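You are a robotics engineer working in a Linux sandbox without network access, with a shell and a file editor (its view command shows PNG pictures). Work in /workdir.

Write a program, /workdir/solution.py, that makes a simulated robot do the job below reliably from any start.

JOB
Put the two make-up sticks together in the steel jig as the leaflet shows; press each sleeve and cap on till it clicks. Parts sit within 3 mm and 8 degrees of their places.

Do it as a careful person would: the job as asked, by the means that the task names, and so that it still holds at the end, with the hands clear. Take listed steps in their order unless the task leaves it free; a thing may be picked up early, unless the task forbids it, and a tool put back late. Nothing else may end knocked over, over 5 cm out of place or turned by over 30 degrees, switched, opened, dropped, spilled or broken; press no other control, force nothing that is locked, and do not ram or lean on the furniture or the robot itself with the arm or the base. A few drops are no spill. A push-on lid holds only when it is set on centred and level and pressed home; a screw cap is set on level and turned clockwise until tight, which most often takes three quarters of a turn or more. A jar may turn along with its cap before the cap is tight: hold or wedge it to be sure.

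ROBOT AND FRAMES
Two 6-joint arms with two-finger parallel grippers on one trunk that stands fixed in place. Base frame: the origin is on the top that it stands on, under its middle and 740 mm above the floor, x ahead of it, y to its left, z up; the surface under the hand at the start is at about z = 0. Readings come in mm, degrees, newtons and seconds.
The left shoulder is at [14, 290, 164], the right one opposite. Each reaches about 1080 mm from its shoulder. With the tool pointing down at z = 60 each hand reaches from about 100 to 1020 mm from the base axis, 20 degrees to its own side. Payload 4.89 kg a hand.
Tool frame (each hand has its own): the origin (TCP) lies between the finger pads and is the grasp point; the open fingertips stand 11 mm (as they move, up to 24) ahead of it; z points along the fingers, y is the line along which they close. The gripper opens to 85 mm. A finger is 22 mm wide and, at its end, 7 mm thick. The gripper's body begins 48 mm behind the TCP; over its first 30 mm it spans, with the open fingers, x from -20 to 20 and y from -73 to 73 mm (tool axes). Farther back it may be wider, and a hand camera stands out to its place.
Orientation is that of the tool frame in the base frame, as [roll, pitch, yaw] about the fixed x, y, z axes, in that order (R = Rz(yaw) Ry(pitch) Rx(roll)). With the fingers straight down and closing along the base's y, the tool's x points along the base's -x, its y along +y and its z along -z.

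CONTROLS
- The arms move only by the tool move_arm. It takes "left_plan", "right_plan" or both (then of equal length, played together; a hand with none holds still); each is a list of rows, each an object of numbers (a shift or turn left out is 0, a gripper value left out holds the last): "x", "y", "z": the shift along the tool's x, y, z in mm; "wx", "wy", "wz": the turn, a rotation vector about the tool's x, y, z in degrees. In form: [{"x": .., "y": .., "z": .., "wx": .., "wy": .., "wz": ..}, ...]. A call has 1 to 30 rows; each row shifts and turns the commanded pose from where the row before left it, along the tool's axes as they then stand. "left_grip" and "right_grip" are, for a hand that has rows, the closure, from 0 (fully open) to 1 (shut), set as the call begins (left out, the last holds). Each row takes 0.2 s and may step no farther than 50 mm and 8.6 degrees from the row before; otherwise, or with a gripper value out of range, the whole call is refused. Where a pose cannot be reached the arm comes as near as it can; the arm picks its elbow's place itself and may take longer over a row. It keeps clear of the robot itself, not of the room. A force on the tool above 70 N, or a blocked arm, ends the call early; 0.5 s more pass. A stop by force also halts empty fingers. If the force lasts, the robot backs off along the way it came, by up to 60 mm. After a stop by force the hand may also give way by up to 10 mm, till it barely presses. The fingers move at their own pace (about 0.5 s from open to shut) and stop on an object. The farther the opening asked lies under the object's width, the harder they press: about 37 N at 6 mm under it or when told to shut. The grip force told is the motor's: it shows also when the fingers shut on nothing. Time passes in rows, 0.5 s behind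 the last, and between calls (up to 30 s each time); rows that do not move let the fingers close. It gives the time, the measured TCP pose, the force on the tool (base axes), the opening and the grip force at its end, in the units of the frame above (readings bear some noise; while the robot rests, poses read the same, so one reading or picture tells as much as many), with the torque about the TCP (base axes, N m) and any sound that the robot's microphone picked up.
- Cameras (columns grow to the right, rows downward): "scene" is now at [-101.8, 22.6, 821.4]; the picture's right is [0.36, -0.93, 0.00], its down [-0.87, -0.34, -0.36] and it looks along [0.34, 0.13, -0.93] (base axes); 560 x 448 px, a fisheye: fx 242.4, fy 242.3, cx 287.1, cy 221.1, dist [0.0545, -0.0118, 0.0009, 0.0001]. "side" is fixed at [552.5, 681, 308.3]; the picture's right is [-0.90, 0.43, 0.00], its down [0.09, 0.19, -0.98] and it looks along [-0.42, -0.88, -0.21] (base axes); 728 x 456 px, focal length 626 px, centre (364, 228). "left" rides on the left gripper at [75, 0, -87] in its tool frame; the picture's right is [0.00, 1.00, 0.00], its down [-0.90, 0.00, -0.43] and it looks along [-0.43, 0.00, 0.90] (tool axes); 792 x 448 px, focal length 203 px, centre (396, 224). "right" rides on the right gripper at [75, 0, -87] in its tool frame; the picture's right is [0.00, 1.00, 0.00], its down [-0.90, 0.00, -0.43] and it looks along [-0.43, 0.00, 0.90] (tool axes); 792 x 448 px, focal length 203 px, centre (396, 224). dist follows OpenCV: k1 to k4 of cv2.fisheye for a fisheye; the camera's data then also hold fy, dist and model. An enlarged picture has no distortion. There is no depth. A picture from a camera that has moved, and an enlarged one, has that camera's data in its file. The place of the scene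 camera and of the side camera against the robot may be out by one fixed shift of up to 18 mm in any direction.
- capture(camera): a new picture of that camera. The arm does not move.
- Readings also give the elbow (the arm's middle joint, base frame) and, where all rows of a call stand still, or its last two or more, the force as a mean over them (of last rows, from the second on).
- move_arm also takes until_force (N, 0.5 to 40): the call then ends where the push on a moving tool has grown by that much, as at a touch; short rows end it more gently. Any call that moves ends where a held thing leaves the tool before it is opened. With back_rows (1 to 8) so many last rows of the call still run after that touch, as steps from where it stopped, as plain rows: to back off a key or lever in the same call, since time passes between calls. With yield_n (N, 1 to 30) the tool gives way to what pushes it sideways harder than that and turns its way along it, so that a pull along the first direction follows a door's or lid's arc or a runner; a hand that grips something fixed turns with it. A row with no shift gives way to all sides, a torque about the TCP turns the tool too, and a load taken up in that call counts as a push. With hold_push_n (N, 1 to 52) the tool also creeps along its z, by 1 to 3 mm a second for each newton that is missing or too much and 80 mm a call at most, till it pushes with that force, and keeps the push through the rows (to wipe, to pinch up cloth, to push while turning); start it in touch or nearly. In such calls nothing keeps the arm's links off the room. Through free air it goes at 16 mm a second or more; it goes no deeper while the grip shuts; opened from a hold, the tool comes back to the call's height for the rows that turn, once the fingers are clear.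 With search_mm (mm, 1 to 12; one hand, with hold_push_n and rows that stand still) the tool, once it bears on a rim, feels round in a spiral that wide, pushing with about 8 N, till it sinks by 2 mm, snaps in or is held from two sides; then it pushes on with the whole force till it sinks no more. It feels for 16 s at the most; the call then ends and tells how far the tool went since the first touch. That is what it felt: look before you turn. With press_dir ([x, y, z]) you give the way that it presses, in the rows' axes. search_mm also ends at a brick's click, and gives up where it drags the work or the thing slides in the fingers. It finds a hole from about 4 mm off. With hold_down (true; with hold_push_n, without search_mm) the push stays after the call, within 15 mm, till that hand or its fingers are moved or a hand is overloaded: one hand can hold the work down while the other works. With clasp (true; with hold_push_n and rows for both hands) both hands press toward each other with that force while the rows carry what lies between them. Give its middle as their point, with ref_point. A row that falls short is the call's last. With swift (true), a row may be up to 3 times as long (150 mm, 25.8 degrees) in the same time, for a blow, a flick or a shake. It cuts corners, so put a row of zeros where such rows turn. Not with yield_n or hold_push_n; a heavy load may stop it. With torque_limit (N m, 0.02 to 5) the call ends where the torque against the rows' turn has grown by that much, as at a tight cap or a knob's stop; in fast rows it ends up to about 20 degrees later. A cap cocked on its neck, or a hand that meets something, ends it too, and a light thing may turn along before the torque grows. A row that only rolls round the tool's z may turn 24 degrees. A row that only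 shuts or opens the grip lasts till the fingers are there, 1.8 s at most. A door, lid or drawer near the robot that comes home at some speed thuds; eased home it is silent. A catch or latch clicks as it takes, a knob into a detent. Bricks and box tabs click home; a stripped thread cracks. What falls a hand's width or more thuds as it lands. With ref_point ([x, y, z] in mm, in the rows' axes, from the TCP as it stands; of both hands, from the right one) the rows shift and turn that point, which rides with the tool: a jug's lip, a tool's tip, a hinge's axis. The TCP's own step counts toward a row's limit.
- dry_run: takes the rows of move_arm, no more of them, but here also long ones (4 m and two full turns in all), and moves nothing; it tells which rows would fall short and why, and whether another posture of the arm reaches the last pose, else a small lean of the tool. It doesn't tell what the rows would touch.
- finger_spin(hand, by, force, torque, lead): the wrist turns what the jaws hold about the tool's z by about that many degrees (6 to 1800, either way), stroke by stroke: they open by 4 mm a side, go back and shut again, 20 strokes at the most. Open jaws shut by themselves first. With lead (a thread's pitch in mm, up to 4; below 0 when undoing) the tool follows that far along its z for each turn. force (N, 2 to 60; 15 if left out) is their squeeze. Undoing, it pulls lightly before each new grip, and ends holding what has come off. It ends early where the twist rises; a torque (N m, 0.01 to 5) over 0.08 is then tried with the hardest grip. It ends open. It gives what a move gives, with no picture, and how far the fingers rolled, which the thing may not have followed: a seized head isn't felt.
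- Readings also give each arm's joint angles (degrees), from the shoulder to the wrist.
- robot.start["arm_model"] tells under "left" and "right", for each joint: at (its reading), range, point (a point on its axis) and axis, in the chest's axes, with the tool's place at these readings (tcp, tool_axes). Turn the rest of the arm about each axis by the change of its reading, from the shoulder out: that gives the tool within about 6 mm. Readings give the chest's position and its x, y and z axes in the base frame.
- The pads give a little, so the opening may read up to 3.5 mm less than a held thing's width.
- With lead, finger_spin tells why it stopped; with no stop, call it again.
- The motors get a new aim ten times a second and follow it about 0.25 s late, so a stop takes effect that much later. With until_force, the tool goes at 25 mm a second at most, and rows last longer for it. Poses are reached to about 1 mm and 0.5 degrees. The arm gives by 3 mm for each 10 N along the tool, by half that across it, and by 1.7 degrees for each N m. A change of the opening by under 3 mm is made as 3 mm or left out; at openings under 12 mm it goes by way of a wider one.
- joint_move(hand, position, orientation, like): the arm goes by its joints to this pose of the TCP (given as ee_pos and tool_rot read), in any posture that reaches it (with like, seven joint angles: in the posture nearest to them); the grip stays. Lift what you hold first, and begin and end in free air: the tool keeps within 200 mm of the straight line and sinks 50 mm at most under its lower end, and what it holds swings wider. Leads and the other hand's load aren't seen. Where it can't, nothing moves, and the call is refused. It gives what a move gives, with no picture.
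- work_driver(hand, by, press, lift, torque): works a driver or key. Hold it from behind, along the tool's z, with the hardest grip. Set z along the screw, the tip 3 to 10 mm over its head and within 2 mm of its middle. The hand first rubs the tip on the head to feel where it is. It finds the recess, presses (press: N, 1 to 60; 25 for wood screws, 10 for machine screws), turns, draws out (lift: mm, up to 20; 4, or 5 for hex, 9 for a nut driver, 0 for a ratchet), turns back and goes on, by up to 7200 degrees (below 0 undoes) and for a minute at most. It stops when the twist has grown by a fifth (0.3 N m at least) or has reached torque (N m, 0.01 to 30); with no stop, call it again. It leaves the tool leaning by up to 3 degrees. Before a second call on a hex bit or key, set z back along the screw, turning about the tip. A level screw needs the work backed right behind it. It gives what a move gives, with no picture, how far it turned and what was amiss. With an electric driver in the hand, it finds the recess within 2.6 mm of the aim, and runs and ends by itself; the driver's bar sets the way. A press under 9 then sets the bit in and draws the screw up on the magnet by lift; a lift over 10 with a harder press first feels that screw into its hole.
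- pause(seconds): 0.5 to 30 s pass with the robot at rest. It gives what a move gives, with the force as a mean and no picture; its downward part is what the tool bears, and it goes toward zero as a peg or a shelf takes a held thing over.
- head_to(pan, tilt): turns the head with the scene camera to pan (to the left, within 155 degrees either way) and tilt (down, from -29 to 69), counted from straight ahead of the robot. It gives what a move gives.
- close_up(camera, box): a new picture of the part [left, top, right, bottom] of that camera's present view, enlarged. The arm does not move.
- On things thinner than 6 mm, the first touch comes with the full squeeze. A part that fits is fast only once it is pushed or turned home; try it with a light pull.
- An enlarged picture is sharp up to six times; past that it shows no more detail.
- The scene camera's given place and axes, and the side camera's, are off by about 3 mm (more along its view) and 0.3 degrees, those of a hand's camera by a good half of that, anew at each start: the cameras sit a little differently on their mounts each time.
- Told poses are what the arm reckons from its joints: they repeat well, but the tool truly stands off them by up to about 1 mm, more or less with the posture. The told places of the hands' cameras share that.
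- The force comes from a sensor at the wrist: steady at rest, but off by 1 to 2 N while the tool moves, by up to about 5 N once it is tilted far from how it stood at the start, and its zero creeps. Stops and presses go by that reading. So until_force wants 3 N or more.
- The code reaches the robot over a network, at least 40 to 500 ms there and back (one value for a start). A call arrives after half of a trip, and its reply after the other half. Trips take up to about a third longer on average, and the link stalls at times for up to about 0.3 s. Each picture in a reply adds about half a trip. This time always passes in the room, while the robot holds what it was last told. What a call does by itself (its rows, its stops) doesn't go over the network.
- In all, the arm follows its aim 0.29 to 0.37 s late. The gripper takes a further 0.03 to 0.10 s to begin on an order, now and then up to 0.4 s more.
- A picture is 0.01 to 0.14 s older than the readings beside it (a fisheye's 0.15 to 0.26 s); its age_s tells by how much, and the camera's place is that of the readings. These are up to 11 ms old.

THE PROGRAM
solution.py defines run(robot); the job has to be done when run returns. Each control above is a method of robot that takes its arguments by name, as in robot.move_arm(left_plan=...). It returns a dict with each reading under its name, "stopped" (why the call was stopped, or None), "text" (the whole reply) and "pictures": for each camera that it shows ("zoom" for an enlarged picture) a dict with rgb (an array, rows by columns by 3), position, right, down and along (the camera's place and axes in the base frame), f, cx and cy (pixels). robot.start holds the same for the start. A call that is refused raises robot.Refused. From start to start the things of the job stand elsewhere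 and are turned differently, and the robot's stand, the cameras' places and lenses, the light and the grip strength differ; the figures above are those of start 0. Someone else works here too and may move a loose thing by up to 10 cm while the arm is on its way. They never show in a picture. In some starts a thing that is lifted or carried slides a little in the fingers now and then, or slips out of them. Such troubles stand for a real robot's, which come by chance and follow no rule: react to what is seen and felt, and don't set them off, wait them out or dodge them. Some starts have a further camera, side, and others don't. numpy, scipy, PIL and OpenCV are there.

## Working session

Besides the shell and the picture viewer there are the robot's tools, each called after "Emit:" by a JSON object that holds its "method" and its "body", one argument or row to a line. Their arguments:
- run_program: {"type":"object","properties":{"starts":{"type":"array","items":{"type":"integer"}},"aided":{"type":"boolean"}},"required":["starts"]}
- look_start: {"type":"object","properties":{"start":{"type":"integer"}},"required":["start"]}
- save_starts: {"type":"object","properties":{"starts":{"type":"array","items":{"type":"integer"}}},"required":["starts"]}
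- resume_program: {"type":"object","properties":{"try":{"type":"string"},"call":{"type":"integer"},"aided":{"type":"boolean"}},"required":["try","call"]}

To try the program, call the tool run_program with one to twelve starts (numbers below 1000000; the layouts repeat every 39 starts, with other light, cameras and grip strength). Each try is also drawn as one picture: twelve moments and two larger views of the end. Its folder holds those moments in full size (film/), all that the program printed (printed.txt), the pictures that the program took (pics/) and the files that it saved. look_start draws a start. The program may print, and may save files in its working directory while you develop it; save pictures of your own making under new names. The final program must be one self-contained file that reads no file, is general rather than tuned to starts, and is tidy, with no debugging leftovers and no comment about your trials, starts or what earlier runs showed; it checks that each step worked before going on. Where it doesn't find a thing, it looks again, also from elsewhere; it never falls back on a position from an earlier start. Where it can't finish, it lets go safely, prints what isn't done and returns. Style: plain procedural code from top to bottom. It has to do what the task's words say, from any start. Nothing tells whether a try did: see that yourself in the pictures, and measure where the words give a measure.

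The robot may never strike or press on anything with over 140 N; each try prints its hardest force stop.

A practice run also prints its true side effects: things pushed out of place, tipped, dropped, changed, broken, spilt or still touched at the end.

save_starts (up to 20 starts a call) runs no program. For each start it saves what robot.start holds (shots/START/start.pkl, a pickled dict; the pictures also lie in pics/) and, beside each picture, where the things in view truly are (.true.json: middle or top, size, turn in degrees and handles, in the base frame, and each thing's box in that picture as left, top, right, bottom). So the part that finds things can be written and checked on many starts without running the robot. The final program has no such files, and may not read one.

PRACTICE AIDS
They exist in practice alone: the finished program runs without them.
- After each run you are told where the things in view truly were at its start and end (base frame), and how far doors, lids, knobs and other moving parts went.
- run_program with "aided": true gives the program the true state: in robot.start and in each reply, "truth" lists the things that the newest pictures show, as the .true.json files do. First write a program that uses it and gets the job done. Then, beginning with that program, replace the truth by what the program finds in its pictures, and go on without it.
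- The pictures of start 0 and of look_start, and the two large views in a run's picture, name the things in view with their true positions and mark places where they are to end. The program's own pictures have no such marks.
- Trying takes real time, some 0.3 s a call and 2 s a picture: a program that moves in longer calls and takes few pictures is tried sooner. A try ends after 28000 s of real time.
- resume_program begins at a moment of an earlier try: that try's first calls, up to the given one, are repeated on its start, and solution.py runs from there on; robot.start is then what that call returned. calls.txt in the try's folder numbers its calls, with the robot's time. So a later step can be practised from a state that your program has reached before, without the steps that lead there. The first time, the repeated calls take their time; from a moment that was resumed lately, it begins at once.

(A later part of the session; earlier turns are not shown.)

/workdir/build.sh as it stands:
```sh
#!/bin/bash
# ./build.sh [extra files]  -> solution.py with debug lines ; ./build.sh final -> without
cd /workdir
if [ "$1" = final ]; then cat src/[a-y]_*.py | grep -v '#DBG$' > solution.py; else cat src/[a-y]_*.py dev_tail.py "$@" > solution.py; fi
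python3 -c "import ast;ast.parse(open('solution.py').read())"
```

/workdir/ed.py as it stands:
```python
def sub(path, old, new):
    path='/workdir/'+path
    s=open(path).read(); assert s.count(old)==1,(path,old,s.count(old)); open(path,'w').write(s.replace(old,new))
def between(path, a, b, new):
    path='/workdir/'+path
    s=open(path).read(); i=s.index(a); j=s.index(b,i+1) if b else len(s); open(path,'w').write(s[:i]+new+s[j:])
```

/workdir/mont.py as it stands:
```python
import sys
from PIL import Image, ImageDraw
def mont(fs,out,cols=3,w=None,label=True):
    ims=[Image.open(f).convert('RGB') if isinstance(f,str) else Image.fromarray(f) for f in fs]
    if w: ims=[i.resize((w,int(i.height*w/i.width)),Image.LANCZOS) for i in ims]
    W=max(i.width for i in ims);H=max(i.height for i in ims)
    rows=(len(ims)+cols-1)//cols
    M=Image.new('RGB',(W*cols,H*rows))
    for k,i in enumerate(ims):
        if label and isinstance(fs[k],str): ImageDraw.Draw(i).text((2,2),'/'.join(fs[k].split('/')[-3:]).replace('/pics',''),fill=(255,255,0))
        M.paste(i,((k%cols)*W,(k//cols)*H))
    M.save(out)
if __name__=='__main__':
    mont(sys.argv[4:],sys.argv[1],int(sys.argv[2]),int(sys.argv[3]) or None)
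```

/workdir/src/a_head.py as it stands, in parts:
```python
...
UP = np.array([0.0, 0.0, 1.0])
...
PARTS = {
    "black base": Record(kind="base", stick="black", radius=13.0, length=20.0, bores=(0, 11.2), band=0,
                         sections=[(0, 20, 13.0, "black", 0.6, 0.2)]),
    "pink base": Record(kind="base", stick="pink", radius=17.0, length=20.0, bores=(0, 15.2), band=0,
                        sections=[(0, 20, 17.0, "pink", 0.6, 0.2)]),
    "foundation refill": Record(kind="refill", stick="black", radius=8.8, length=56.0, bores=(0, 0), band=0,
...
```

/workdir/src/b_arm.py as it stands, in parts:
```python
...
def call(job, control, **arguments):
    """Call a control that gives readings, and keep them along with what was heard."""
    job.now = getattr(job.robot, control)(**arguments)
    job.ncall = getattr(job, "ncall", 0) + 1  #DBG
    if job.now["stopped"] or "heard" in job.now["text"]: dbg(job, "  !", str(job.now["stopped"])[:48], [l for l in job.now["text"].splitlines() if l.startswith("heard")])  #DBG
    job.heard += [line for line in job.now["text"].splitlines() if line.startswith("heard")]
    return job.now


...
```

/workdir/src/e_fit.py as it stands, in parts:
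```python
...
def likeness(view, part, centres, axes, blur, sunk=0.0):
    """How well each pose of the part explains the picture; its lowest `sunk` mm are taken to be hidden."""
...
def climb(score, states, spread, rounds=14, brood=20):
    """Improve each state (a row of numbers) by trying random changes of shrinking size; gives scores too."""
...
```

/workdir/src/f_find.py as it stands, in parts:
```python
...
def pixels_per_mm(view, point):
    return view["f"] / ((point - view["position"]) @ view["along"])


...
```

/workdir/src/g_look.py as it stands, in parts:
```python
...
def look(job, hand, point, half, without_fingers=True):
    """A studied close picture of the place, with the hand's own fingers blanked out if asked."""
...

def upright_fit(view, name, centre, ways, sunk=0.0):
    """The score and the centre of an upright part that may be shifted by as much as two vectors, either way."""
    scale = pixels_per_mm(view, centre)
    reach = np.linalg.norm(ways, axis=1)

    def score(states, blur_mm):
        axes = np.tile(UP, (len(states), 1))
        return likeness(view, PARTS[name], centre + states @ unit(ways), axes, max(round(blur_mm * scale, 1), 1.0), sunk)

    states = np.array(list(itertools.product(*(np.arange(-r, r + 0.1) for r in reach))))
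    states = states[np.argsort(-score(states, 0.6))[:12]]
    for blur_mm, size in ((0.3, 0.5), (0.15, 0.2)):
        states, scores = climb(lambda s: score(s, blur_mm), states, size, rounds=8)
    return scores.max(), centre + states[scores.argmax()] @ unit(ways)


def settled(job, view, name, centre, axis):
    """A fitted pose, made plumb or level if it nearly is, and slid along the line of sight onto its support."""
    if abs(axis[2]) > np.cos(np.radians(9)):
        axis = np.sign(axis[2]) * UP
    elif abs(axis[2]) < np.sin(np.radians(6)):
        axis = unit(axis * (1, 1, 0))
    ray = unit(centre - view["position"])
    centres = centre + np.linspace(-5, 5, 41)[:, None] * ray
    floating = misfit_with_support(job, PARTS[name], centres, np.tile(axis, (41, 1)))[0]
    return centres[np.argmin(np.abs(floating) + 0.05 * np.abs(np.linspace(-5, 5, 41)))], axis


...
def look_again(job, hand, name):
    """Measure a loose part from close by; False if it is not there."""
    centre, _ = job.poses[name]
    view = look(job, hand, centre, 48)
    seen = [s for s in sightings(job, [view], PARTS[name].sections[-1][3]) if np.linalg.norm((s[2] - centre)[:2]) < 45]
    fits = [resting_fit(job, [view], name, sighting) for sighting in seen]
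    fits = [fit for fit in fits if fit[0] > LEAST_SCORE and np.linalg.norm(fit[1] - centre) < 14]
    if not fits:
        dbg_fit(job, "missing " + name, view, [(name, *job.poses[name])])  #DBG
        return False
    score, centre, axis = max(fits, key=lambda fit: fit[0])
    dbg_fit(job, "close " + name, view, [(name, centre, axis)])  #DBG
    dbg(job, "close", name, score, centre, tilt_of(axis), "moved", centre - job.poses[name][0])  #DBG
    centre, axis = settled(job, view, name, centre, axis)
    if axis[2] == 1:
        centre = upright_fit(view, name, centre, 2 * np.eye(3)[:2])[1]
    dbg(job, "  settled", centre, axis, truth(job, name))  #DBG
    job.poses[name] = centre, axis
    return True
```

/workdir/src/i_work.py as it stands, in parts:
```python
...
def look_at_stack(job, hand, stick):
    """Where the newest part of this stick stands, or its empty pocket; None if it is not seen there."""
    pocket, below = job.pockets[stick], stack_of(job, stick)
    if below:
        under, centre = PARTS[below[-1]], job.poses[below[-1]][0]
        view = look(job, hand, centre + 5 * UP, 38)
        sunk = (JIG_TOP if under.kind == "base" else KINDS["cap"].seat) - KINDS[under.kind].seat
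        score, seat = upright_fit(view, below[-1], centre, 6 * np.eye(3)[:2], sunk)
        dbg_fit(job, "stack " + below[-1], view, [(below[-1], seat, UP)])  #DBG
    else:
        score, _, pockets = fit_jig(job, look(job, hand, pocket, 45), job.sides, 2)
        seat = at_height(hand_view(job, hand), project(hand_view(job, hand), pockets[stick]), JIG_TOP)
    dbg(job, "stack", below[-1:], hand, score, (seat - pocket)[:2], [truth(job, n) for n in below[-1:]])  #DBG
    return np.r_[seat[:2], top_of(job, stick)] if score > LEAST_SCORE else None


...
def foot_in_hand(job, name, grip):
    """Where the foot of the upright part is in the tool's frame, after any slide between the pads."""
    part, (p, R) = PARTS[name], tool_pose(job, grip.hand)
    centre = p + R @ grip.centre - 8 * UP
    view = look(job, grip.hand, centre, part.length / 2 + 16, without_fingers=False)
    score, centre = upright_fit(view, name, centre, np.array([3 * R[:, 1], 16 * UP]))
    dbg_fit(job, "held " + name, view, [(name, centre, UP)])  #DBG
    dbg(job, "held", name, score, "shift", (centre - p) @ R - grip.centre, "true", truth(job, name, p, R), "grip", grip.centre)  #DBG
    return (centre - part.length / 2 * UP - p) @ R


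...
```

View /tmp/m.png

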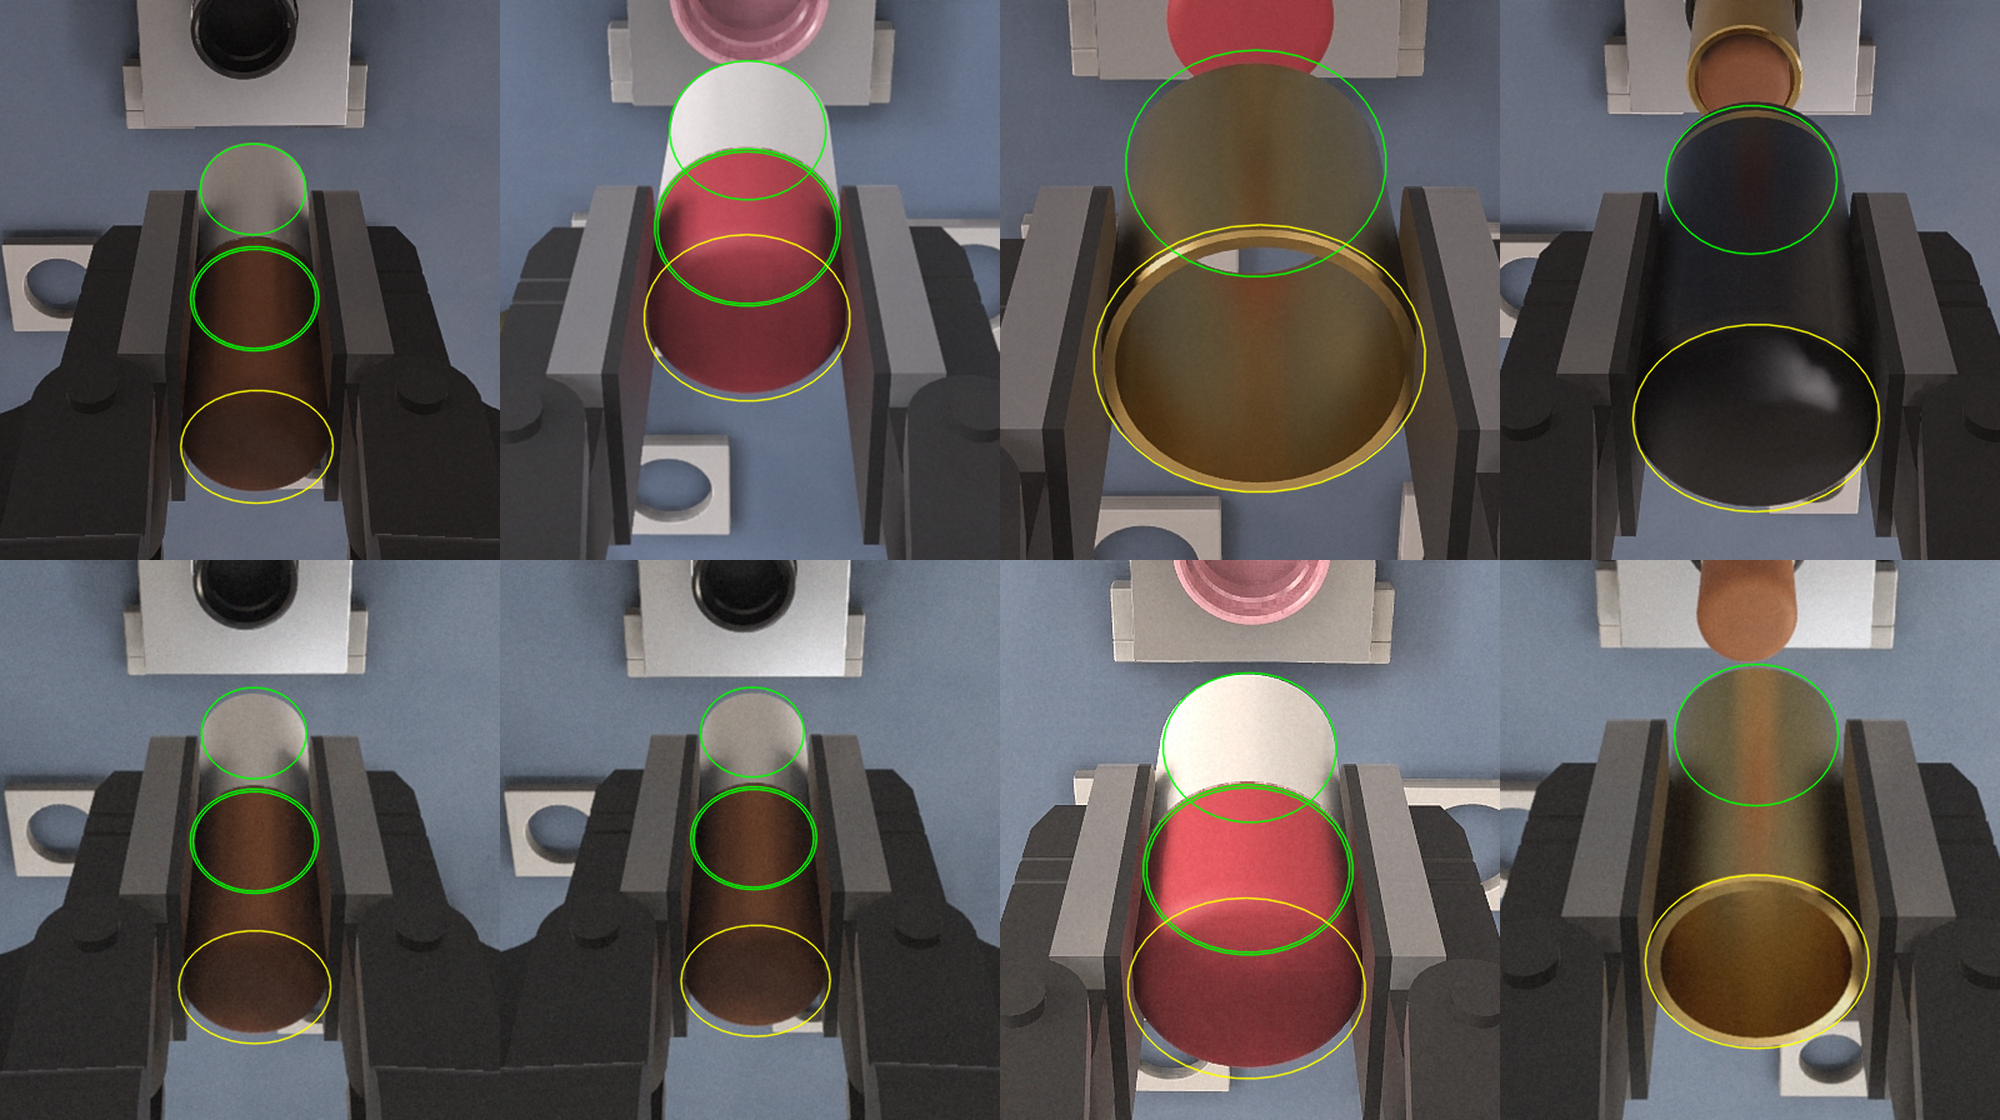

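```bash
cd /workdir && python3 - <<'E'
from ed import *
between('src/g_look.py','def upright_fit','def settled','''def upright_fit(view, name, centre, ways, spreads, sunk=0.0):
    """The score and the centre of an upright part that is likely to be off by `spreads` mm along `ways`."""
    scale = pixels_per_mm(view, centre)

    def score(shifts, blur_mm, caution=0.09):
        axes, blur = np.tile(UP, (len(shifts), 1)), max(round(blur_mm * scale, 1), 1.0)
        return (likeness(view, PARTS[name], centre + shifts @ ways, axes, blur, sunk)
                - caution * np.sum((shifts / spreads) ** 2, 1))

    shifts = np.array(list(itertools.product(*(np.arange(-2 * s, 2 * s + 0.1) for s in spreads))))
    shifts = shifts[np.argsort(-score(shifts, 0.6))[:12]]
    for blur_mm, size in ((0.3, 0.5), (0.15, 0.2)):
        shifts, scores = climb(lambda s: score(s, blur_mm), shifts, size, rounds=8)
    best = shifts[scores.argmax()]
    return score(best[None], 0.3, 0)[0], centre + best @ ways


''')
sub('src/g_look.py','upright_fit(view, name, centre, 2 * np.eye(3)[:2])','upright_fit(view, name, centre, np.eye(3)[:2], (2, 2))')
sub('src/i_work.py','upright_fit(view, below[-1], centre, 6 * np.eye(3)[:2], sunk)','upright_fit(view, below[-1], centre, np.eye(3)[:2], (4, 4), sunk)')
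sub('src/i_work.py','''    centre = p + R @ grip.centre - 8 * UP
    view = look(job, grip.hand, centre, part.length / 2 + 16, without_fingers=False)
    score, centre = upright_fit(view, name, centre, np.array([3 * R[:, 1], 16 * UP]))
''','''    centre = p + R @ grip.centre
    view = look(job, grip.hand, centre - 4 * UP, part.length / 2 + 14, without_fingers=False)
    score, centre = upright_fit(view, name, centre, R.T, (1.5, 1.5, 12))
''')
E
./build.sh
```

```text
(no output)
```

Emit:
{"method": "run_program", "body": {
  "starts": [1,2,3,4,5,8,12,16],
  "aided": true
}}

```text
start 1: the program ran to its end; ended at 355 s after 132 calls; force stops 0; side effects: none; picture: runs/013_start1/film.png
truly, at the start (base frame, mm): black twist base middle [293.0, 99.0, 18.0], turned 178.0 degrees; foundation refill middle [395.0, 59.0, 36.0], turned 153.0 degrees; pink twist base middle [268.0, -272.0, 18.0], turned -26.0 degrees; blush refill middle [429.0, -39.0, 32.0], turned 48.0 degrees; slim gold sleeve middle [397.0, 241.0, 19.0], turned -176.0 degrees; black stick cap middle [396.0, 117.0, 21.0], turned -75.0 degrees; wide gold sleeve middle [227.0, 169.0, 26.0], turned -115.0 degrees; pink stick cap middle [441.0, 21.0, 25.0], turned 117.0 degrees; stick leaflet middle [595.0, -12.0, 133.0], turned -85.0 degrees; blue work board middle [316.0, -5.0, 7.0], turned -90.0 degrees; steel jig middle [286.0, -5.0, 18.0], turned -90.0 degrees
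truly, at the end (base frame, mm): black twist base middle [285.0, 28.0, 36.0], turned 73.0 degrees; foundation refill middle [395.0, 59.0, 36.0], turned 153.0 degrees; pink twist base middle [268.0, -272.0, 18.0], turned -26.0 degrees; blush refill middle [429.0, -39.0, 32.0], turned 48.0 degrees; slim gold sleeve middle [397.0, 241.0, 19.0], turned -149.0 degrees; black stick cap middle [395.0, 117.0, 21.0], turned -160.0 degrees; wide gold sleeve middle [227.0, 169.0, 26.0], turned -115.0 degrees; pink stick cap middle [440.0, 21.0, 25.0], turned -161.0 degrees
Not done: black base, pink base, foundation refill, blush refill, slim sleeve, wide sleeve, black cap, pink cap

start 2: the program ran to its end; ended at 789 s after 364 calls; force stops 0; side effects: none; picture: runs/013_start2/film.png
truly, at the start (base frame, mm): black twist base middle [240.0, 262.0, 18.0], turned -52.0 degrees; foundation refill middle [314.0, 131.0, 36.0], turned -176.0 degrees; pink twist base middle [365.0, -102.0, 18.0], turned -124.0 degrees; blush refill middle [93.0, -81.0, 12.0], turned 91.0 degrees; slim gold sleeve middle [259.0, 205.0, 19.0], turned 106.0 degrees; black stick cap middle [392.0, 74.0, 21.0], turned -179.0 degrees; wide gold sleeve middle [256.0, -220.0, 26.0], turned -170.0 degrees; pink stick cap middle [249.0, -157.0, 25.0], turned 155.0 degrees; stick leaflet middle [543.0, 47.0, 133.0], turned -89.0 degrees
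truly, at the end (base frame, mm): black twist base middle [237.0, 77.0, 30.0], turned -36.0 degrees; foundation refill middle [237.0, 77.0, 55.0], turned 20.0 degrees; pink twist base middle [237.0, 11.0, 30.0], turned 84.0 degrees; blush refill middle [237.0, 11.0, 51.0], turned -115.0 degrees; slim gold sleeve middle [237.0, 77.0, 57.0], turned -111.0 degrees; black stick cap middle [237.0, 77.0, 65.0], turned 36.0 degrees; wide gold sleeve middle [237.0, 11.0, 53.0], turned 58.0 degrees; pink stick cap middle [237.0, 11.0, 61.0], turned 11.0 degrees

start 3: the program ran to its end; ended at 1114 s after 452 calls; force stops 0; side effects: none; picture: runs/013_start3/film.png
truly, at the start (base frame, mm): black twist base middle [299.0, 357.0, 10.0], turned 176.0 degrees; foundation refill middle [157.0, 81.0, 36.0], turned 99.0 degrees; pink twist base middle [380.0, -32.0, 18.0], turned 116.0 degrees; blush refill middle [344.0, -120.0, 32.0], turned -138.0 degrees; slim gold sleeve middle [130.0, -79.0, 19.0], turned -125.0 degrees; black stick cap middle [200.0, 344.0, 18.0], turned -27.0 degrees; wide gold sleeve middle [259.0, -218.0, 26.0], turned -122.0 degrees; pink stick cap middle [142.0, -220.0, 25.0], turned 154.0 degrees; stick leaflet middle [535.0, 40.0, 133.0], turned -93.0 degrees
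truly, at the end (base frame, mm): black twist base middle [235.0, 78.0, 30.0], turned -151.0 degrees; foundation refill middle [235.0, 78.0, 55.0], turned -93.0 degrees; pink twist base middle [235.0, 12.0, 30.0], turned -48.0 degrees; blush refill middle [235.0, 12.0, 51.0], turned -148.0 degrees; slim gold sleeve middle [235.0, 78.0, 57.0], turned 1.0 degrees; black stick cap middle [235.0, 78.0, 65.0], turned 174.0 degrees; wide gold sleeve middle [235.0, 12.0, 53.0], turned 89.0 degrees; pink stick cap middle [235.0, 12.0, 61.0], turned -122.0 degrees

start 4: the program ran to its end; ended at 826 s after 381 calls; force stops 0; side effects: none; picture: runs/013_start4/film.png
truly, at the start (base frame, mm): black twist base middle [222.0, 240.0, 10.0], turned 150.0 degrees; foundation refill middle [368.0, -36.0, 36.0], turned -72.0 degrees; pink twist base middle [395.0, -325.0, 18.0], turned 10.0 degrees; blush refill middle [345.0, -367.0, 32.0], turned -118.0 degrees; slim gold sleeve middle [344.0, 237.0, 11.0], turned -71.0 degrees; black stick cap middle [157.0, 95.0, 17.0], turned -152.0 degrees; wide gold sleeve middle [208.0, -1.0, 26.0], turned -70.0 degrees; pink stick cap middle [397.0, -430.0, 17.0], turned 75.0 degrees; stick leaflet middle [574.0, -121.0, 133.0], turned -92.0 degrees; blue work board middle [316.0, -105.0, 7.0], turned -90.0 degrees; steel jig middle [286.0, -105.0, 18.0], turned -90.0 degrees
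truly, at the end (base frame, mm): black twist base middle [286.0, -72.0, 30.0], turned -101.0 degrees; foundation refill middle [286.0, -72.0, 55.0], turned 150.0 degrees; pink twist base middle [287.0, -138.0, 30.0], turned -126.0 degrees; blush refill middle [287.0, -138.0, 51.0], turned 135.0 degrees; slim gold sleeve middle [286.0, -72.0, 57.0], turned 108.0 degrees; black stick cap middle [286.0, -72.0, 65.0], turned -29.0 degrees; wide gold sleeve middle [287.0, -138.0, 53.0], turned 107.0 degrees; pink stick cap middle [287.0, -138.0, 61.0], turned 60.0 degrees

start 5: the program ran to its end; ended at 708 s after 375 calls; force stops 0; side effects: none; picture: runs/013_start5/film.png
truly, at the start (base frame, mm): black twist base middle [384.0, 157.0, 18.0], turned -47.0 degrees; pink twist base middle [351.0, 58.0, 18.0], turned 43.0 degrees; blush refill middle [366.0, -275.0, 32.0], turned -179.0 degrees; slim gold sleeve middle [444.0, 13.0, 19.0], turned 180.0 degrees; black stick cap middle [315.0, 116.0, 21.0], turned -100.0 degrees; wide gold sleeve middle [195.0, -225.0, 26.0], turned 23.0 degrees; pink stick cap middle [426.0, -72.0, 25.0], turned -154.0 degrees; stick leaflet middle [577.0, 29.0, 133.0], turned -91.0 degrees; blue work board middle [316.0, -5.0, 7.0], turned -90.0 degrees; steel jig middle [286.0, -5.0, 18.0], turned -90.0 degrees
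truly, at the end (base frame, mm): black twist base middle [286.0, 29.0, 30.0], turned 56.0 degrees; foundation refill middle [286.0, 29.0, 55.0], turned -170.0 degrees; pink twist base middle [287.0, -37.0, 30.0], turned -153.0 degrees; blush refill middle [287.0, -37.0, 51.0], turned 76.0 degrees; slim gold sleeve middle [286.0, 29.0, 57.0], turned -73.0 degrees; black stick cap middle [286.0, 29.0, 65.0], turned 145.0 degrees; wide gold sleeve middle [287.0, -37.0, 53.0], turned -158.0 degrees; pink stick cap middle [287.0, -37.0, 61.0], turned -42.0 degrees

start 8: the program ran to its end; ended at 970 s after 470 calls; force stops 0; side effects: none; picture: runs/013_start8/film.png
truly, at the start (base frame, mm): black twist base middle [351.0, 94.0, 18.0], turned 104.0 degrees; foundation refill middle [310.0, 255.0, 8.0], turned -177.0 degrees; pink twist base middle [119.0, -303.0, 16.0], turned 124.0 degrees; blush refill middle [370.0, -144.0, 32.0], turned 89.0 degrees; slim gold sleeve middle [249.0, 51.0, 19.0], turned 171.0 degrees; black stick cap middle [307.0, -138.0, 21.0], turned 116.0 degrees; wide gold sleeve middle [354.0, -227.0, 26.0], turned 28.0 degrees; pink stick cap middle [395.0, -90.0, 25.0], turned -163.0 degrees; stick leaflet middle [541.0, -28.0, 133.0], turned -92.0 degrees
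truly, at the end (base frame, mm): black twist base middle [237.0, -21.0, 30.0], turned 149.0 degrees; foundation refill middle [236.0, -22.0, 55.0], turned 47.0 degrees; pink twist base middle [237.0, -88.0, 30.0], turned 162.0 degrees; blush refill middle [237.0, -87.0, 51.0], turned -27.0 degrees; slim gold sleeve middle [237.0, -21.0, 57.0], turned -172.0 degrees; black stick cap middle [237.0, -21.0, 65.0], turned -135.0 degrees; wide gold sleeve middle [237.0, -88.0, 53.0], turned -106.0 degrees; pink stick cap middle [237.0, -88.0, 61.0], turned -165.0 degrees

start 12: the program ran to its end; ended at 390 s after 173 calls; force stops 0; side effects: none; picture: runs/013_start12/film.png
truly, at the start (base frame, mm): black twist base middle [360.0, 332.0, 15.0], turned 165.0 degrees; foundation refill middle [287.0, 316.0, 36.0], turned 111.0 degrees; pink twist base middle [386.0, -225.0, 18.0], turned -152.0 degrees; blush refill middle [144.0, -202.0, 12.0], turned -89.0 degrees; slim gold sleeve middle [444.0, 231.0, 19.0], turned -175.0 degrees; black stick cap middle [371.0, 221.0, 21.0], turned -178.0 degrees; wide gold sleeve middle [437.0, 165.0, 26.0], turned 75.0 degrees; pink stick cap middle [414.0, -41.0, 25.0], turned 150.0 degrees; stick leaflet middle [577.0, 11.0, 133.0], turned -91.0 degrees; blue work board middle [316.0, 45.0, 7.0], turned -90.0 degrees; steel jig middle [286.0, 45.0, 18.0], turned -90.0 degrees
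truly, at the end (base frame, mm): black twist base middle [287.0, 78.0, 30.0], turned 160.0 degrees; foundation refill middle [287.0, 78.0, 55.0], turned -174.0 degrees; pink twist base middle [286.0, 12.0, 30.0], turned 174.0 degrees; blush refill middle [204.0, -115.0, 32.0], turned 71.0 degrees; slim gold sleeve middle [444.0, 231.0, 19.0], turned -175.0 degrees; black stick cap middle [371.0, 221.0, 21.0], turned 98.0 degrees; wide gold sleeve middle [437.0, 165.0, 26.0], turned 75.0 degrees; pink stick cap middle [413.0, -41.0, 25.0], turned -170.0 degrees; steel jig middle [287.0, 44.0, 18.0], turned -90.0 degrees; blue work board middle [316.0, 45.0, 7.0], turned -90.0 degrees
Not done: blush refill, slim sleeve, wide sleeve, black cap, pink cap

start 16: the program ran to its end; ended at 1106 s after 463 calls; force stops 0; side effects: none; picture: runs/013_start16/film.png
truly, at the start (base frame, mm): black twist base middle [215.0, 94.0, 18.0], turned -16.0 degrees; foundation refill middle [109.0, 193.0, 36.0], turned 175.0 degrees; pink twist base middle [305.0, -92.0, 18.0], turned -12.0 degrees; blush refill middle [219.0, -265.0, 32.0], turned 83.0 degrees; slim gold sleeve middle [342.0, 30.0, 19.0], turned -174.0 degrees; black stick cap middle [317.0, 132.0, 21.0], turned 118.0 degrees; wide gold sleeve middle [301.0, -319.0, 15.0], turned -1.0 degrees; pink stick cap middle [326.0, -196.0, 25.0], turned -17.0 degrees; stick leaflet middle [497.0, 34.0, 133.0], turned -89.0 degrees
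truly, at the end (base frame, mm): black twist base middle [186.0, 27.0, 30.0], turned 13.0 degrees; foundation refill middle [186.0, 27.0, 55.0], turned -66.0 degrees; pink twist base middle [186.0, -39.0, 30.0], turned -169.0 degrees; blush refill middle [186.0, -39.0, 51.0], turned -85.0 degrees; slim gold sleeve middle [186.0, 27.0, 57.0], turned 50.0 degrees; black stick cap middle [186.0, 27.0, 65.0], turned -146.0 degrees; wide gold sleeve middle [186.0, -39.0, 53.0], turned -171.0 degrees; pink stick cap middle [221.0, -102.0, 25.0], turned 114.0 degrees
Not done: pink cap
```

```bash
cd /workdir; cat > lg.sh <<'E'
#!/bin/bash
# lg.sh RUN_startK [from_call [to_call]]
grep -v ' pic ' runs/$1/log.txt | sed 's/stopped in row [0-9]* ([a-z]* hand)://; s/ the force on the to[a-z ]* \[\]/ touch/; s/np.float64//g' | awk -v a=${2:-0} -v b=${3:-9999} '{c=substr($2,2)+0; if (c>=a && c<=b) print}' | grep -v '! *touch$' | cut -c1-${W:-190}
E
chmod +x lg.sh; sed -i 's/str(job.now\["stopped"\])\[:48\]/str(job.now["stopped"])[:58]/' src/b_arm.py; for s in 1 2 3 4 5 8 12 16; do echo "== $s"; grep -E 'FAIL|RETRY|left the|thud|held thing|search' runs/013_start$s/log.txt | cut -c1-110; done
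```

```text
== 1
  62.8 c27  FAIL take black base 21.20
  68.0 c30  RETRY black base
 112.3 c43    ! stopped in row 21 (right hand): the held thing l ['heard: thud']
 112.3 c43  RETRY black base
 189.1 c71    ! stopped in row 7 (right hand): the held thing le []
 189.1 c71  RETRY black base
 241.8 c92    ! stopped in row 6 (right hand): the held thing le []
 241.8 c92  RETRY black base
 290.8 c109 FAIL take black base 24.40
 296.9 c112 RETRY black base
 345.2 c128 FAIL take black base 24.40
 350.6 c131 RETRY black base
== 2
 109.0 c46    search [-0.16  0.36 -1.81]
 165.3 c70    search [ 1.23 -1.66 -2.2 ]
 500.1 c227   search [ 1.12 -2.92 -1.12]
 588.9 c272 FAIL grip does not settle black cap
 588.9 c272 RETRY black cap
== 3
  83.1 c30    search [ 1.06 -1.42  0.91]
 144.7 c54    search [-0.64 -0.08 -0.72]
 222.9 c91  FAIL no way or not there blush refill
 222.9 c91  RETRY blush refill
 262.2 c104   ! stopped in row 5 (right hand): the held thing le []
 262.2 c104 RETRY blush refill
 347.3 c137   ! stopped in row 5 (right hand): the held thing le []
 347.3 c137 RETRY blush refill
 470.5 c189   ! stopped in row 4 (left hand): the held thing lef []
 470.5 c189 RETRY slim sleeve
 514.0 c203   ! stopped in row 5 (left hand): the held thing lef []
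 514.0 c203 RETRY slim sleeve
 554.2 c217   ! stopped in row 20 (left hand): the held thing le ['heard: thud']
 554.2 c217 RETRY slim sleeve
 784.1 c314   ! stopped in row 3 (right hand): the held thing le []
 921.6 c367   search [ 1.88 -1.01  3.49]
 967.2 c391   ! stopped in row 17 (right hand): the held thing l ['heard: thud']
 967.2 c391 RETRY pink cap
1082.2 c436   search [-1.1   1.12  3.27]
== 4
  70.3 c29  FAIL take black base 21.20
  74.8 c32  RETRY black base
 142.6 c55    search [ 0.92  0.32 -0.5 ]
 468.0 c220 FAIL no way or not there black cap
 468.0 c220 RETRY black cap
 591.5 c274   search [ 2.   -2.32  4.11]
 591.5 c274 FAIL put in black cap
 662.4 c301   search [ 0.16 -2.4   2.66]
== 5
  70.5 c31    search [-0.34  0.82 -3.16]
 481.0 c263 FAIL grip does not settle black cap
 481.0 c263 RETRY black cap
 586.1 c315 FAIL grip does not settle pink cap
 586.1 c315 RETRY pink cap
== 8
 148.9 c68    ! stopped in row 30 (right hand): the held thing l ['heard: thud']
 148.9 c68  RETRY pink base
 191.0 c85  FAIL take pink base 29.20
 195.0 c88  RETRY pink base
 240.7 c106   ! stopped in row 14 (right hand): the held thing l ['heard: thud']
 240.7 c106 RETRY pink base
 324.6 c143   search [-0.22  0.05 -3.65]
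 347.4 c157   ! stopped in row 4 (left hand): the held thing lef []
 347.4 c157 RETRY foundation refill
 475.1 c218   ! stopped in row 5 (right hand): the held thing le ['heard: thud']
 475.1 c218 RETRY blush refill
 706.3 c331   search [ 1.78 -0.01 -0.77]
 746.8 c355   ! stopped in row 15 (right hand): the held thing l ['heard: thud']
 746.8 c355 RETRY black cap
== 12
 105.1 c45    search [-0.59 -0.38  2.91]
 135.3 c61    ! stopped in row 11 (right hand): the held thing l ['heard: thud']
 135.3 c61  RETRY pink base
 208.6 c83    search [ 0.24 -0.17 -1.15]
 390.1 c173 FAIL no seat blush refill
 390.1 c173 RETRY blush refill
 390.1 c173 RETRY blush refill
 390.1 c173 RETRY blush refill
 390.1 c173 RETRY blush refill
 390.1 c173 RETRY blush refill
 390.1 c173 RETRY blush refill
== 16
  76.5 c30    search [ 0.66 -1.33 -0.39]
 132.4 c54    search [-0.44 -0.07 -0.8 ]
 269.5 c118   ! stopped in row 9 (left hand): the held thing lef ['heard: thud']
 269.5 c118 RETRY slim sleeve
 472.4 c201 FAIL take wide sleeve 22.00
 477.4 c204 RETRY wide sleeve
 588.1 c252 FAIL put in wide sleeve
 665.4 c284   ! stopped in row 3 (left hand): the held thing lef ['heard: snap']
 668.4 c286   ! stopped in row 3 (left hand): the held thing lef []
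 740.1 c317 FAIL no way or not there black cap
 740.1 c317 RETRY black cap
 916.1 c390   ! stopped in row 19 (right hand): the held thing l ['heard: thud']
 916.1 c390 RETRY pink cap
 930.2 c395 FAIL no way or not there pink cap
 930.2 c395 RETRY pink cap
 961.2 c409   ! stopped in row 16 (right hand): the held thing l ['heard: thud']
 961.2 c409 RETRY pink cap
1003.8 c424 FAIL grip does not settle pink cap
1003.8 c424 RETRY pink cap
1051.5 c441   ! stopped in row 19 (right hand): the held thing l ['heard: thud']
1051.5 c441 RETRY pink cap
1094.6 c458 FAIL take pink cap 43.10
1099.1 c461 RETRY pink cap
```

```bash
cd /workdir && for s in 2 3 4; do echo "== $s"; grep -E 'press|tips on|snap|put in [a-z]* (sleeve|cap)' runs/013_start$s/log.txt | cut -c1-110; done
```

```text
== 2
 414.6 c188   press 6 moved [-0.3  0.5 -3.4] F [-1.4  1.4  5. ] w 22.10
 424.0 c193   tips on top [ 0.2  -0.35  0.38] w 19.10
 426.2 c194   press 20 moved [ 0.2 -0.7 -0.9] F [-1.7  0.3 19.2] w 19.90
 428.3 c195   ! None ['heard: snap']
 428.3 c195   press 30 moved [ 0.4 -0.5 -1.3] F [-3.4  2.2 30.1] w 20.80
 432.6 c198 put in slim sleeve
 502.3 c228   press 6 moved [-0.1  0.9 -0.5] F [-1.1  0.5  4.9] w 29.20
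 511.6 c233   tips on top [0.31 0.05 0.68] w 26.50
 513.8 c234   ! None ['heard: snap']
 513.8 c234   press 20 moved [-0.1  0.6 -2. ] F [-1.7 -1.8 17.2] w 26.90
 517.9 c237 put in wide sleeve
 656.0 c299   press 6 moved [ 0.3 -0.2 -0.2] F [-0.5 -0.5  5.8] w 26.50
 665.6 c304   tips on top [-0.2  -0.13  0.9 ] w 12.40
 667.8 c305   press 20 moved [ 0.4 -0.4 -1. ] F [-1.   0.5 18.8] w 12.40
 669.9 c306   ! None ['heard: snap']
 669.9 c306   press 30 moved [ 0.  0. -1.] F [-2.7  2.1 29.6] w 12.80
 674.2 c309 put in black cap
 761.2 c349   press 6 moved [ 0.2  0.2 -0.2] F [-0.1 -0.7  5. ] w 33.60
 770.7 c354   tips on top [-0.5   0.39  0.8 ] w 15.50
 772.9 c355   press 20 moved [ 0.4 -0.7 -0.7] F [-1.2  1.8 18.4] w 16.00
 775.0 c356   ! None ['heard: snap']
 775.0 c356   press 30 moved [ 0.4 -0.3 -1.2] F [-4.1  5.6 29.4] w 16.40
 779.2 c359 put in pink cap
== 3
 649.5 c254   press 6 moved [ 0.   0.2 -0.2] F [-0.9 -0.8  5.4] w 22.10
 659.3 c259   tips on top [0.1  0.75 1.08] w 18.80
 661.5 c260   ! None ['heard: snap']
 661.5 c260   press 20 moved [ 0.3  1.1 -2.3] F [-2.4 -2.1 18.8] w 19.20
 665.9 c263 put in slim sleeve
 767.0 c305   press 6 moved [ 0.  -0.2 -0.2] F [0.1 0.2 4.7] w 29.20
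 776.9 c310   tips on top [-0.2   0.5   0.48] w 27.10
 780.0 c311   ! None ['heard: snap']
 780.0 c311   press 20 moved [ 0.6  1.1 -1.8] F [-2.  -1.6 20. ] w 25.60
 784.1 c314 put in wide sleeve
 923.9 c368   press 6 moved [ 0.   0.3 -0.3] F [-0.3 -0.9  5. ] w 26.40
 934.0 c373   tips on top [0.2  1.18 1.2 ] w 12.00
 936.3 c374   ! None ['heard: snap']
 936.3 c374   press 20 moved [-0.6  0.2 -1.9] F [ 0.9 -1.8 18.3] w 12.40
 940.6 c377 put in black cap
1084.4 c437   press 6 moved [ 0.4  0.3 -0.1] F [-0.5 -0.5  5.7] w 33.60
1094.3 c442   tips on top [0.2  0.73 0.9 ] w 15.60
1096.6 c443   press 20 moved [ 0.8  0.5 -0.7] F [-1.2 -0.6 20.4] w 15.60
1098.8 c444   ! None ['heard: snap']
1098.8 c444   press 30 moved [ 0.2  0.3 -1.2] F [-3.  -4.3 29. ] w 16.10
1103.5 c447 put in pink cap
== 4
 365.5 c167   press 6 moved [ 0.2 -0.1 -0.2] F [-0.3 -0.5  5. ] w 22.00
 374.0 c172   tips on top [0.1  0.1  0.68] w 18.80
 376.1 c173   press 20 moved [ 0.5 -0.7 -1. ] F [-1.6  0.6 19. ] w 19.20
 378.1 c174   ! None ['heard: snap']
 378.1 c174   press 30 moved [ 0.3 -0.3 -1.3] F [-1.8  3.  31. ] w 20.00
 381.9 c177 put in slim sleeve
 434.3 c201   press 6 moved [ 0.2 -0.1 -0.1] F [-0.6  0.3  5.1] w 29.10
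 442.8 c206   tips on top [-0.1  -0.44  0.68] w 26.40
 444.8 c207   press 20 moved [ 0.9 -0.4 -1.1] F [-1.2  0.7 20.1] w 27.20
 446.9 c208   ! None ['heard: snap']
 446.9 c208   press 30 moved [ 0.1 -0.1 -0.7] F [-3.3  2.6 29.9] w 25.20
 451.8 c212 put in wide sleeve
 591.5 c274 FAIL put in black cap
 664.5 c302   press 6 moved [-0.2  0.   0.1] F [0.3 0.3 5.3] w 26.40
 673.6 c307   tips on top [ 0.1  -0.14  0.9 ] w 12.40
 675.6 c308   press 20 moved [ 0.4 -0.4 -1. ] F [-0.6  0.3 18. ] w 12.40
 677.6 c309   ! None ['heard: snap']
 677.6 c309   press 30 moved [ 0.3 -0.3 -1.5] F [-2.3  3.2 29. ] w 12.40
 682.6 c313 put in black cap
 800.7 c366   press 6 moved [ 0.2  0.1 -0.2] F [-0.7  0.   4.5] w 33.50
 809.3 c371   tips on top [-0.1   0.05  0.8 ] w 15.90
 811.3 c372   press 20 moved [ 0.2  0.1 -0.9] F [-1.9 -1.2 18.6] w 15.90
 813.3 c373   ! None ['heard: snap']
 813.3 c373   press 30 moved [ 0.5  0.2 -1.2] F [-4.4 -2.1 29.7] w 16.80
 817.2 c376 put in pink cap
```

```bash
cd /workdir && ./lg.sh 013_start1; R=runs/013_start1; python3 mont.py /tmp/m.png 4 480 $R/f*close*.jpg $R/f*held*.jpg
```

```text
  13.0 c8   jig [(3.63), (1.62)] [287.9   -5.6   27.78] [ 1.07 -1.46 -0.22]
  17.8 c11  survey {'foundation refill': ([398.0, 58.0, 36.0], 0), 'pink base': ([270.0, -270.0, 18.0], 0), 'pink cap': ([443.0, 20.0, 25.0], 90), 'blush refill': ([431.0, -39.0, 32.0], 0), 
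  45.5 c15  stack [] right 1.64 [-2.21  2.48] []
  51.0 c19  close black base 1.56 [293.72  99.47  21.52] 1.58 moved [-2.3   0.24  3.45]
  51.0 c19    settled [294.7  100.37  18.03] [0. 0. 1.] ([293.0, 99.0, 18.0], 0)
  54.8 c22  close black base 1.54 [292.95  98.5   24.39] 1.25 moved [-1.75 -1.87  6.35]
  54.8 c22    settled [292.75  98.48  24.39] [0. 0. 1.] ([293.0, 99.0, 18.0], 0)
  60.6 c25  take black base stand right short 1.28 spare 16 tool z [ 0.  0. -1.] x [-0.87 -0.5   0.  ]
  62.8 c27  FAIL take black base 21.20
  68.0 c30  RETRY black base
  72.2 c33  survey {'foundation refill': ([397.0, 58.0, 36.0], 0), 'pink base': ([270.0, -270.0, 18.0], 0), 'pink cap': ([441.0, 20.0, 25.0], 90), 'blush refill': ([431.0, -39.0, 32.0], 0), 
  96.7 c36  close black base 1.55 [317.24  79.87  20.58] 2.46 moved [-3.61  0.38  0.95]
  96.7 c36    settled [317.15  79.66  19.42] [0. 0. 1.] ([318.0, 81.0, 18.0], 0)
 102.8 c39  take black base stand right short 0.39 spare 16 tool z [ 0.  0. -1.] x [0.5  0.87 0.  ]
 105.1 c41    width 26.40 grip 22.40 F [-0.2 -0.4 -0.1]
 112.3 c43    !  the held thing l ['heard: thud']
 112.3 c43  RETRY black base
 116.2 c46  survey {'foundation refill': ([398.0, 59.0, 36.0], 0), 'pink base': ([270.0, -270.0, 18.0], 0), 'pink cap': ([442.0, 20.0, 25.0], 90), 'blush refill': ([431.0, -39.0, 32.0], 0), 
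 142.6 c50  stack [] right 1.64 [-2.07  2.61] []
 149.5 c54  close black base 1.00 [355.97  17.54  18.34] 89.96 moved [2.2  0.53 0.37]
 149.5 c54    settled [354.82  17.52  21.11] [-0.33  0.94  0.  ] ([352.0, 18.0, 21.0], 90)
 155.3 c57  close black base 1.18 [354.03  14.37  18.47] 90.03 moved [-0.79 -3.15 -2.64]
 155.3 c57    settled [353.12  15.12  20.95] [-0.32  0.95 -0.  ] ([352.0, 18.0, 21.0], 90)
 161.3 c60  close black base 1.15 [352.25  16.45  20.45] 95.62 moved [-0.87  1.33 -0.5 ]
 161.3 c60    settled [352.27  16.38  20.94] [ 0.33 -0.94 -0.  ] ([352.0, 18.0, 21.0], 90)
 171.2 c63  close black base 1.35 [350.68  20.8   22.08] 88.35 moved [-1.59  4.43  1.14]
 171.2 c63    settled [350.22  22.15  21.06] [ 0.33 -0.94  0.  ] ([352.0, 18.0, 21.0], 90)
 177.3 c66  take black base stand right short 0.66 spare 16 tool z [-0.16  0.47 -0.87] x [ 0.28 -0.82 -0.5 ]
 179.6 c68    width 26.40 grip 21.90 F [-0.1  0.4  0.5]
 189.1 c71    !  the held thing le []
 189.1 c71  RETRY black base
 197.1 c75  survey {'foundation refill': ([398.0, 58.0, 36.0], 0), 'pink base': ([270.0, -270.0, 18.0], 0), 'pink cap': ([441.0, 19.0, 25.0], 90), 'blush refill': ([431.0, -40.0, 32.0], 0), 
 221.0 c79  stack [] right 1.65 [-2.07  2.66] []
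 226.5 c83  close black base 1.70 [ 129.3  -128.25   13.05] 2.39 moved [-2.21 -0.21  3.12]
 226.5 c83    settled [ 130.05 -127.25   10.04] [0. 0. 1.] ([129.0, -129.0, 10.0], 0)
 232.9 c86  take black base put in right short 0.71 spare 16 tool z [ 0.  0. -1.] x [-0.71 -0.71  0.  ]
 235.1 c88    width 26.40 grip 22.50 F [-0.3 -0.3  0.1]
 239.4 c91  held black base 1.15 shift [-0.35 -0.11  0.7 ] true ([2.1, -0.1, 24.8], 0) grip [ 0.43  0.   25.36]
 241.8 c92    !  the held thing le []
 241.8 c92  RETRY black base
 247.1 c96  survey {'foundation refill': ([398.0, 58.0, 36.0], 0), 'pink base': ([270.0, -270.0, 18.0], 0), 'pink cap': ([442.0, 19.0, 25.0], 90), 'blush refill': ([431.0, -40.0, 32.0], 0), 
 273.9 c100 stack [] right 1.61 [-1.93  2.42] []
 281.6 c104 close black base 1.21 [285.02  28.6   39.27] 5.57 moved [-4.69 -0.01  1.3 ]
 281.6 c104   settled [284.23  28.1   37.89] [0. 0. 1.] ([286.0, 28.0, 36.0], 70)
 287.9 c107 take black base put in right short 0.89 spare 16 tool z [ 0.  0. -1.] x [0.87 0.5  0.  ]
 290.8 c109 FAIL take black base 24.40
 296.9 c112 RETRY black base
 303.5 c115 survey {'foundation refill': ([397.0, 59.0, 36.0], 0), 'pink base': ([269.0, -270.0, 18.0], 0), 'pink cap': ([441.0, 21.0, 25.0], 90), 'blush refill': ([430.0, -39.0, 32.0], 0), 
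 328.8 c119 stack [] left 1.53 [-2.82 -0.27] []
 336.5 c123 close black base 0.99 [279.91  32.45  40.89] 7.75 moved [-8.1   3.23  2.91]
 336.5 c123   settled [280.21  33.64  38.07] [0. 0. 1.] ([285.0, 28.0, 36.0], 63)
 342.9 c126 take black base put in left short 0.73 spare 16 tool z [ 0.  0. -1.] x [-0.87  0.5   0.  ]
 345.2 c128 FAIL take black base 24.40
 350.6 c131 RETRY black base
```

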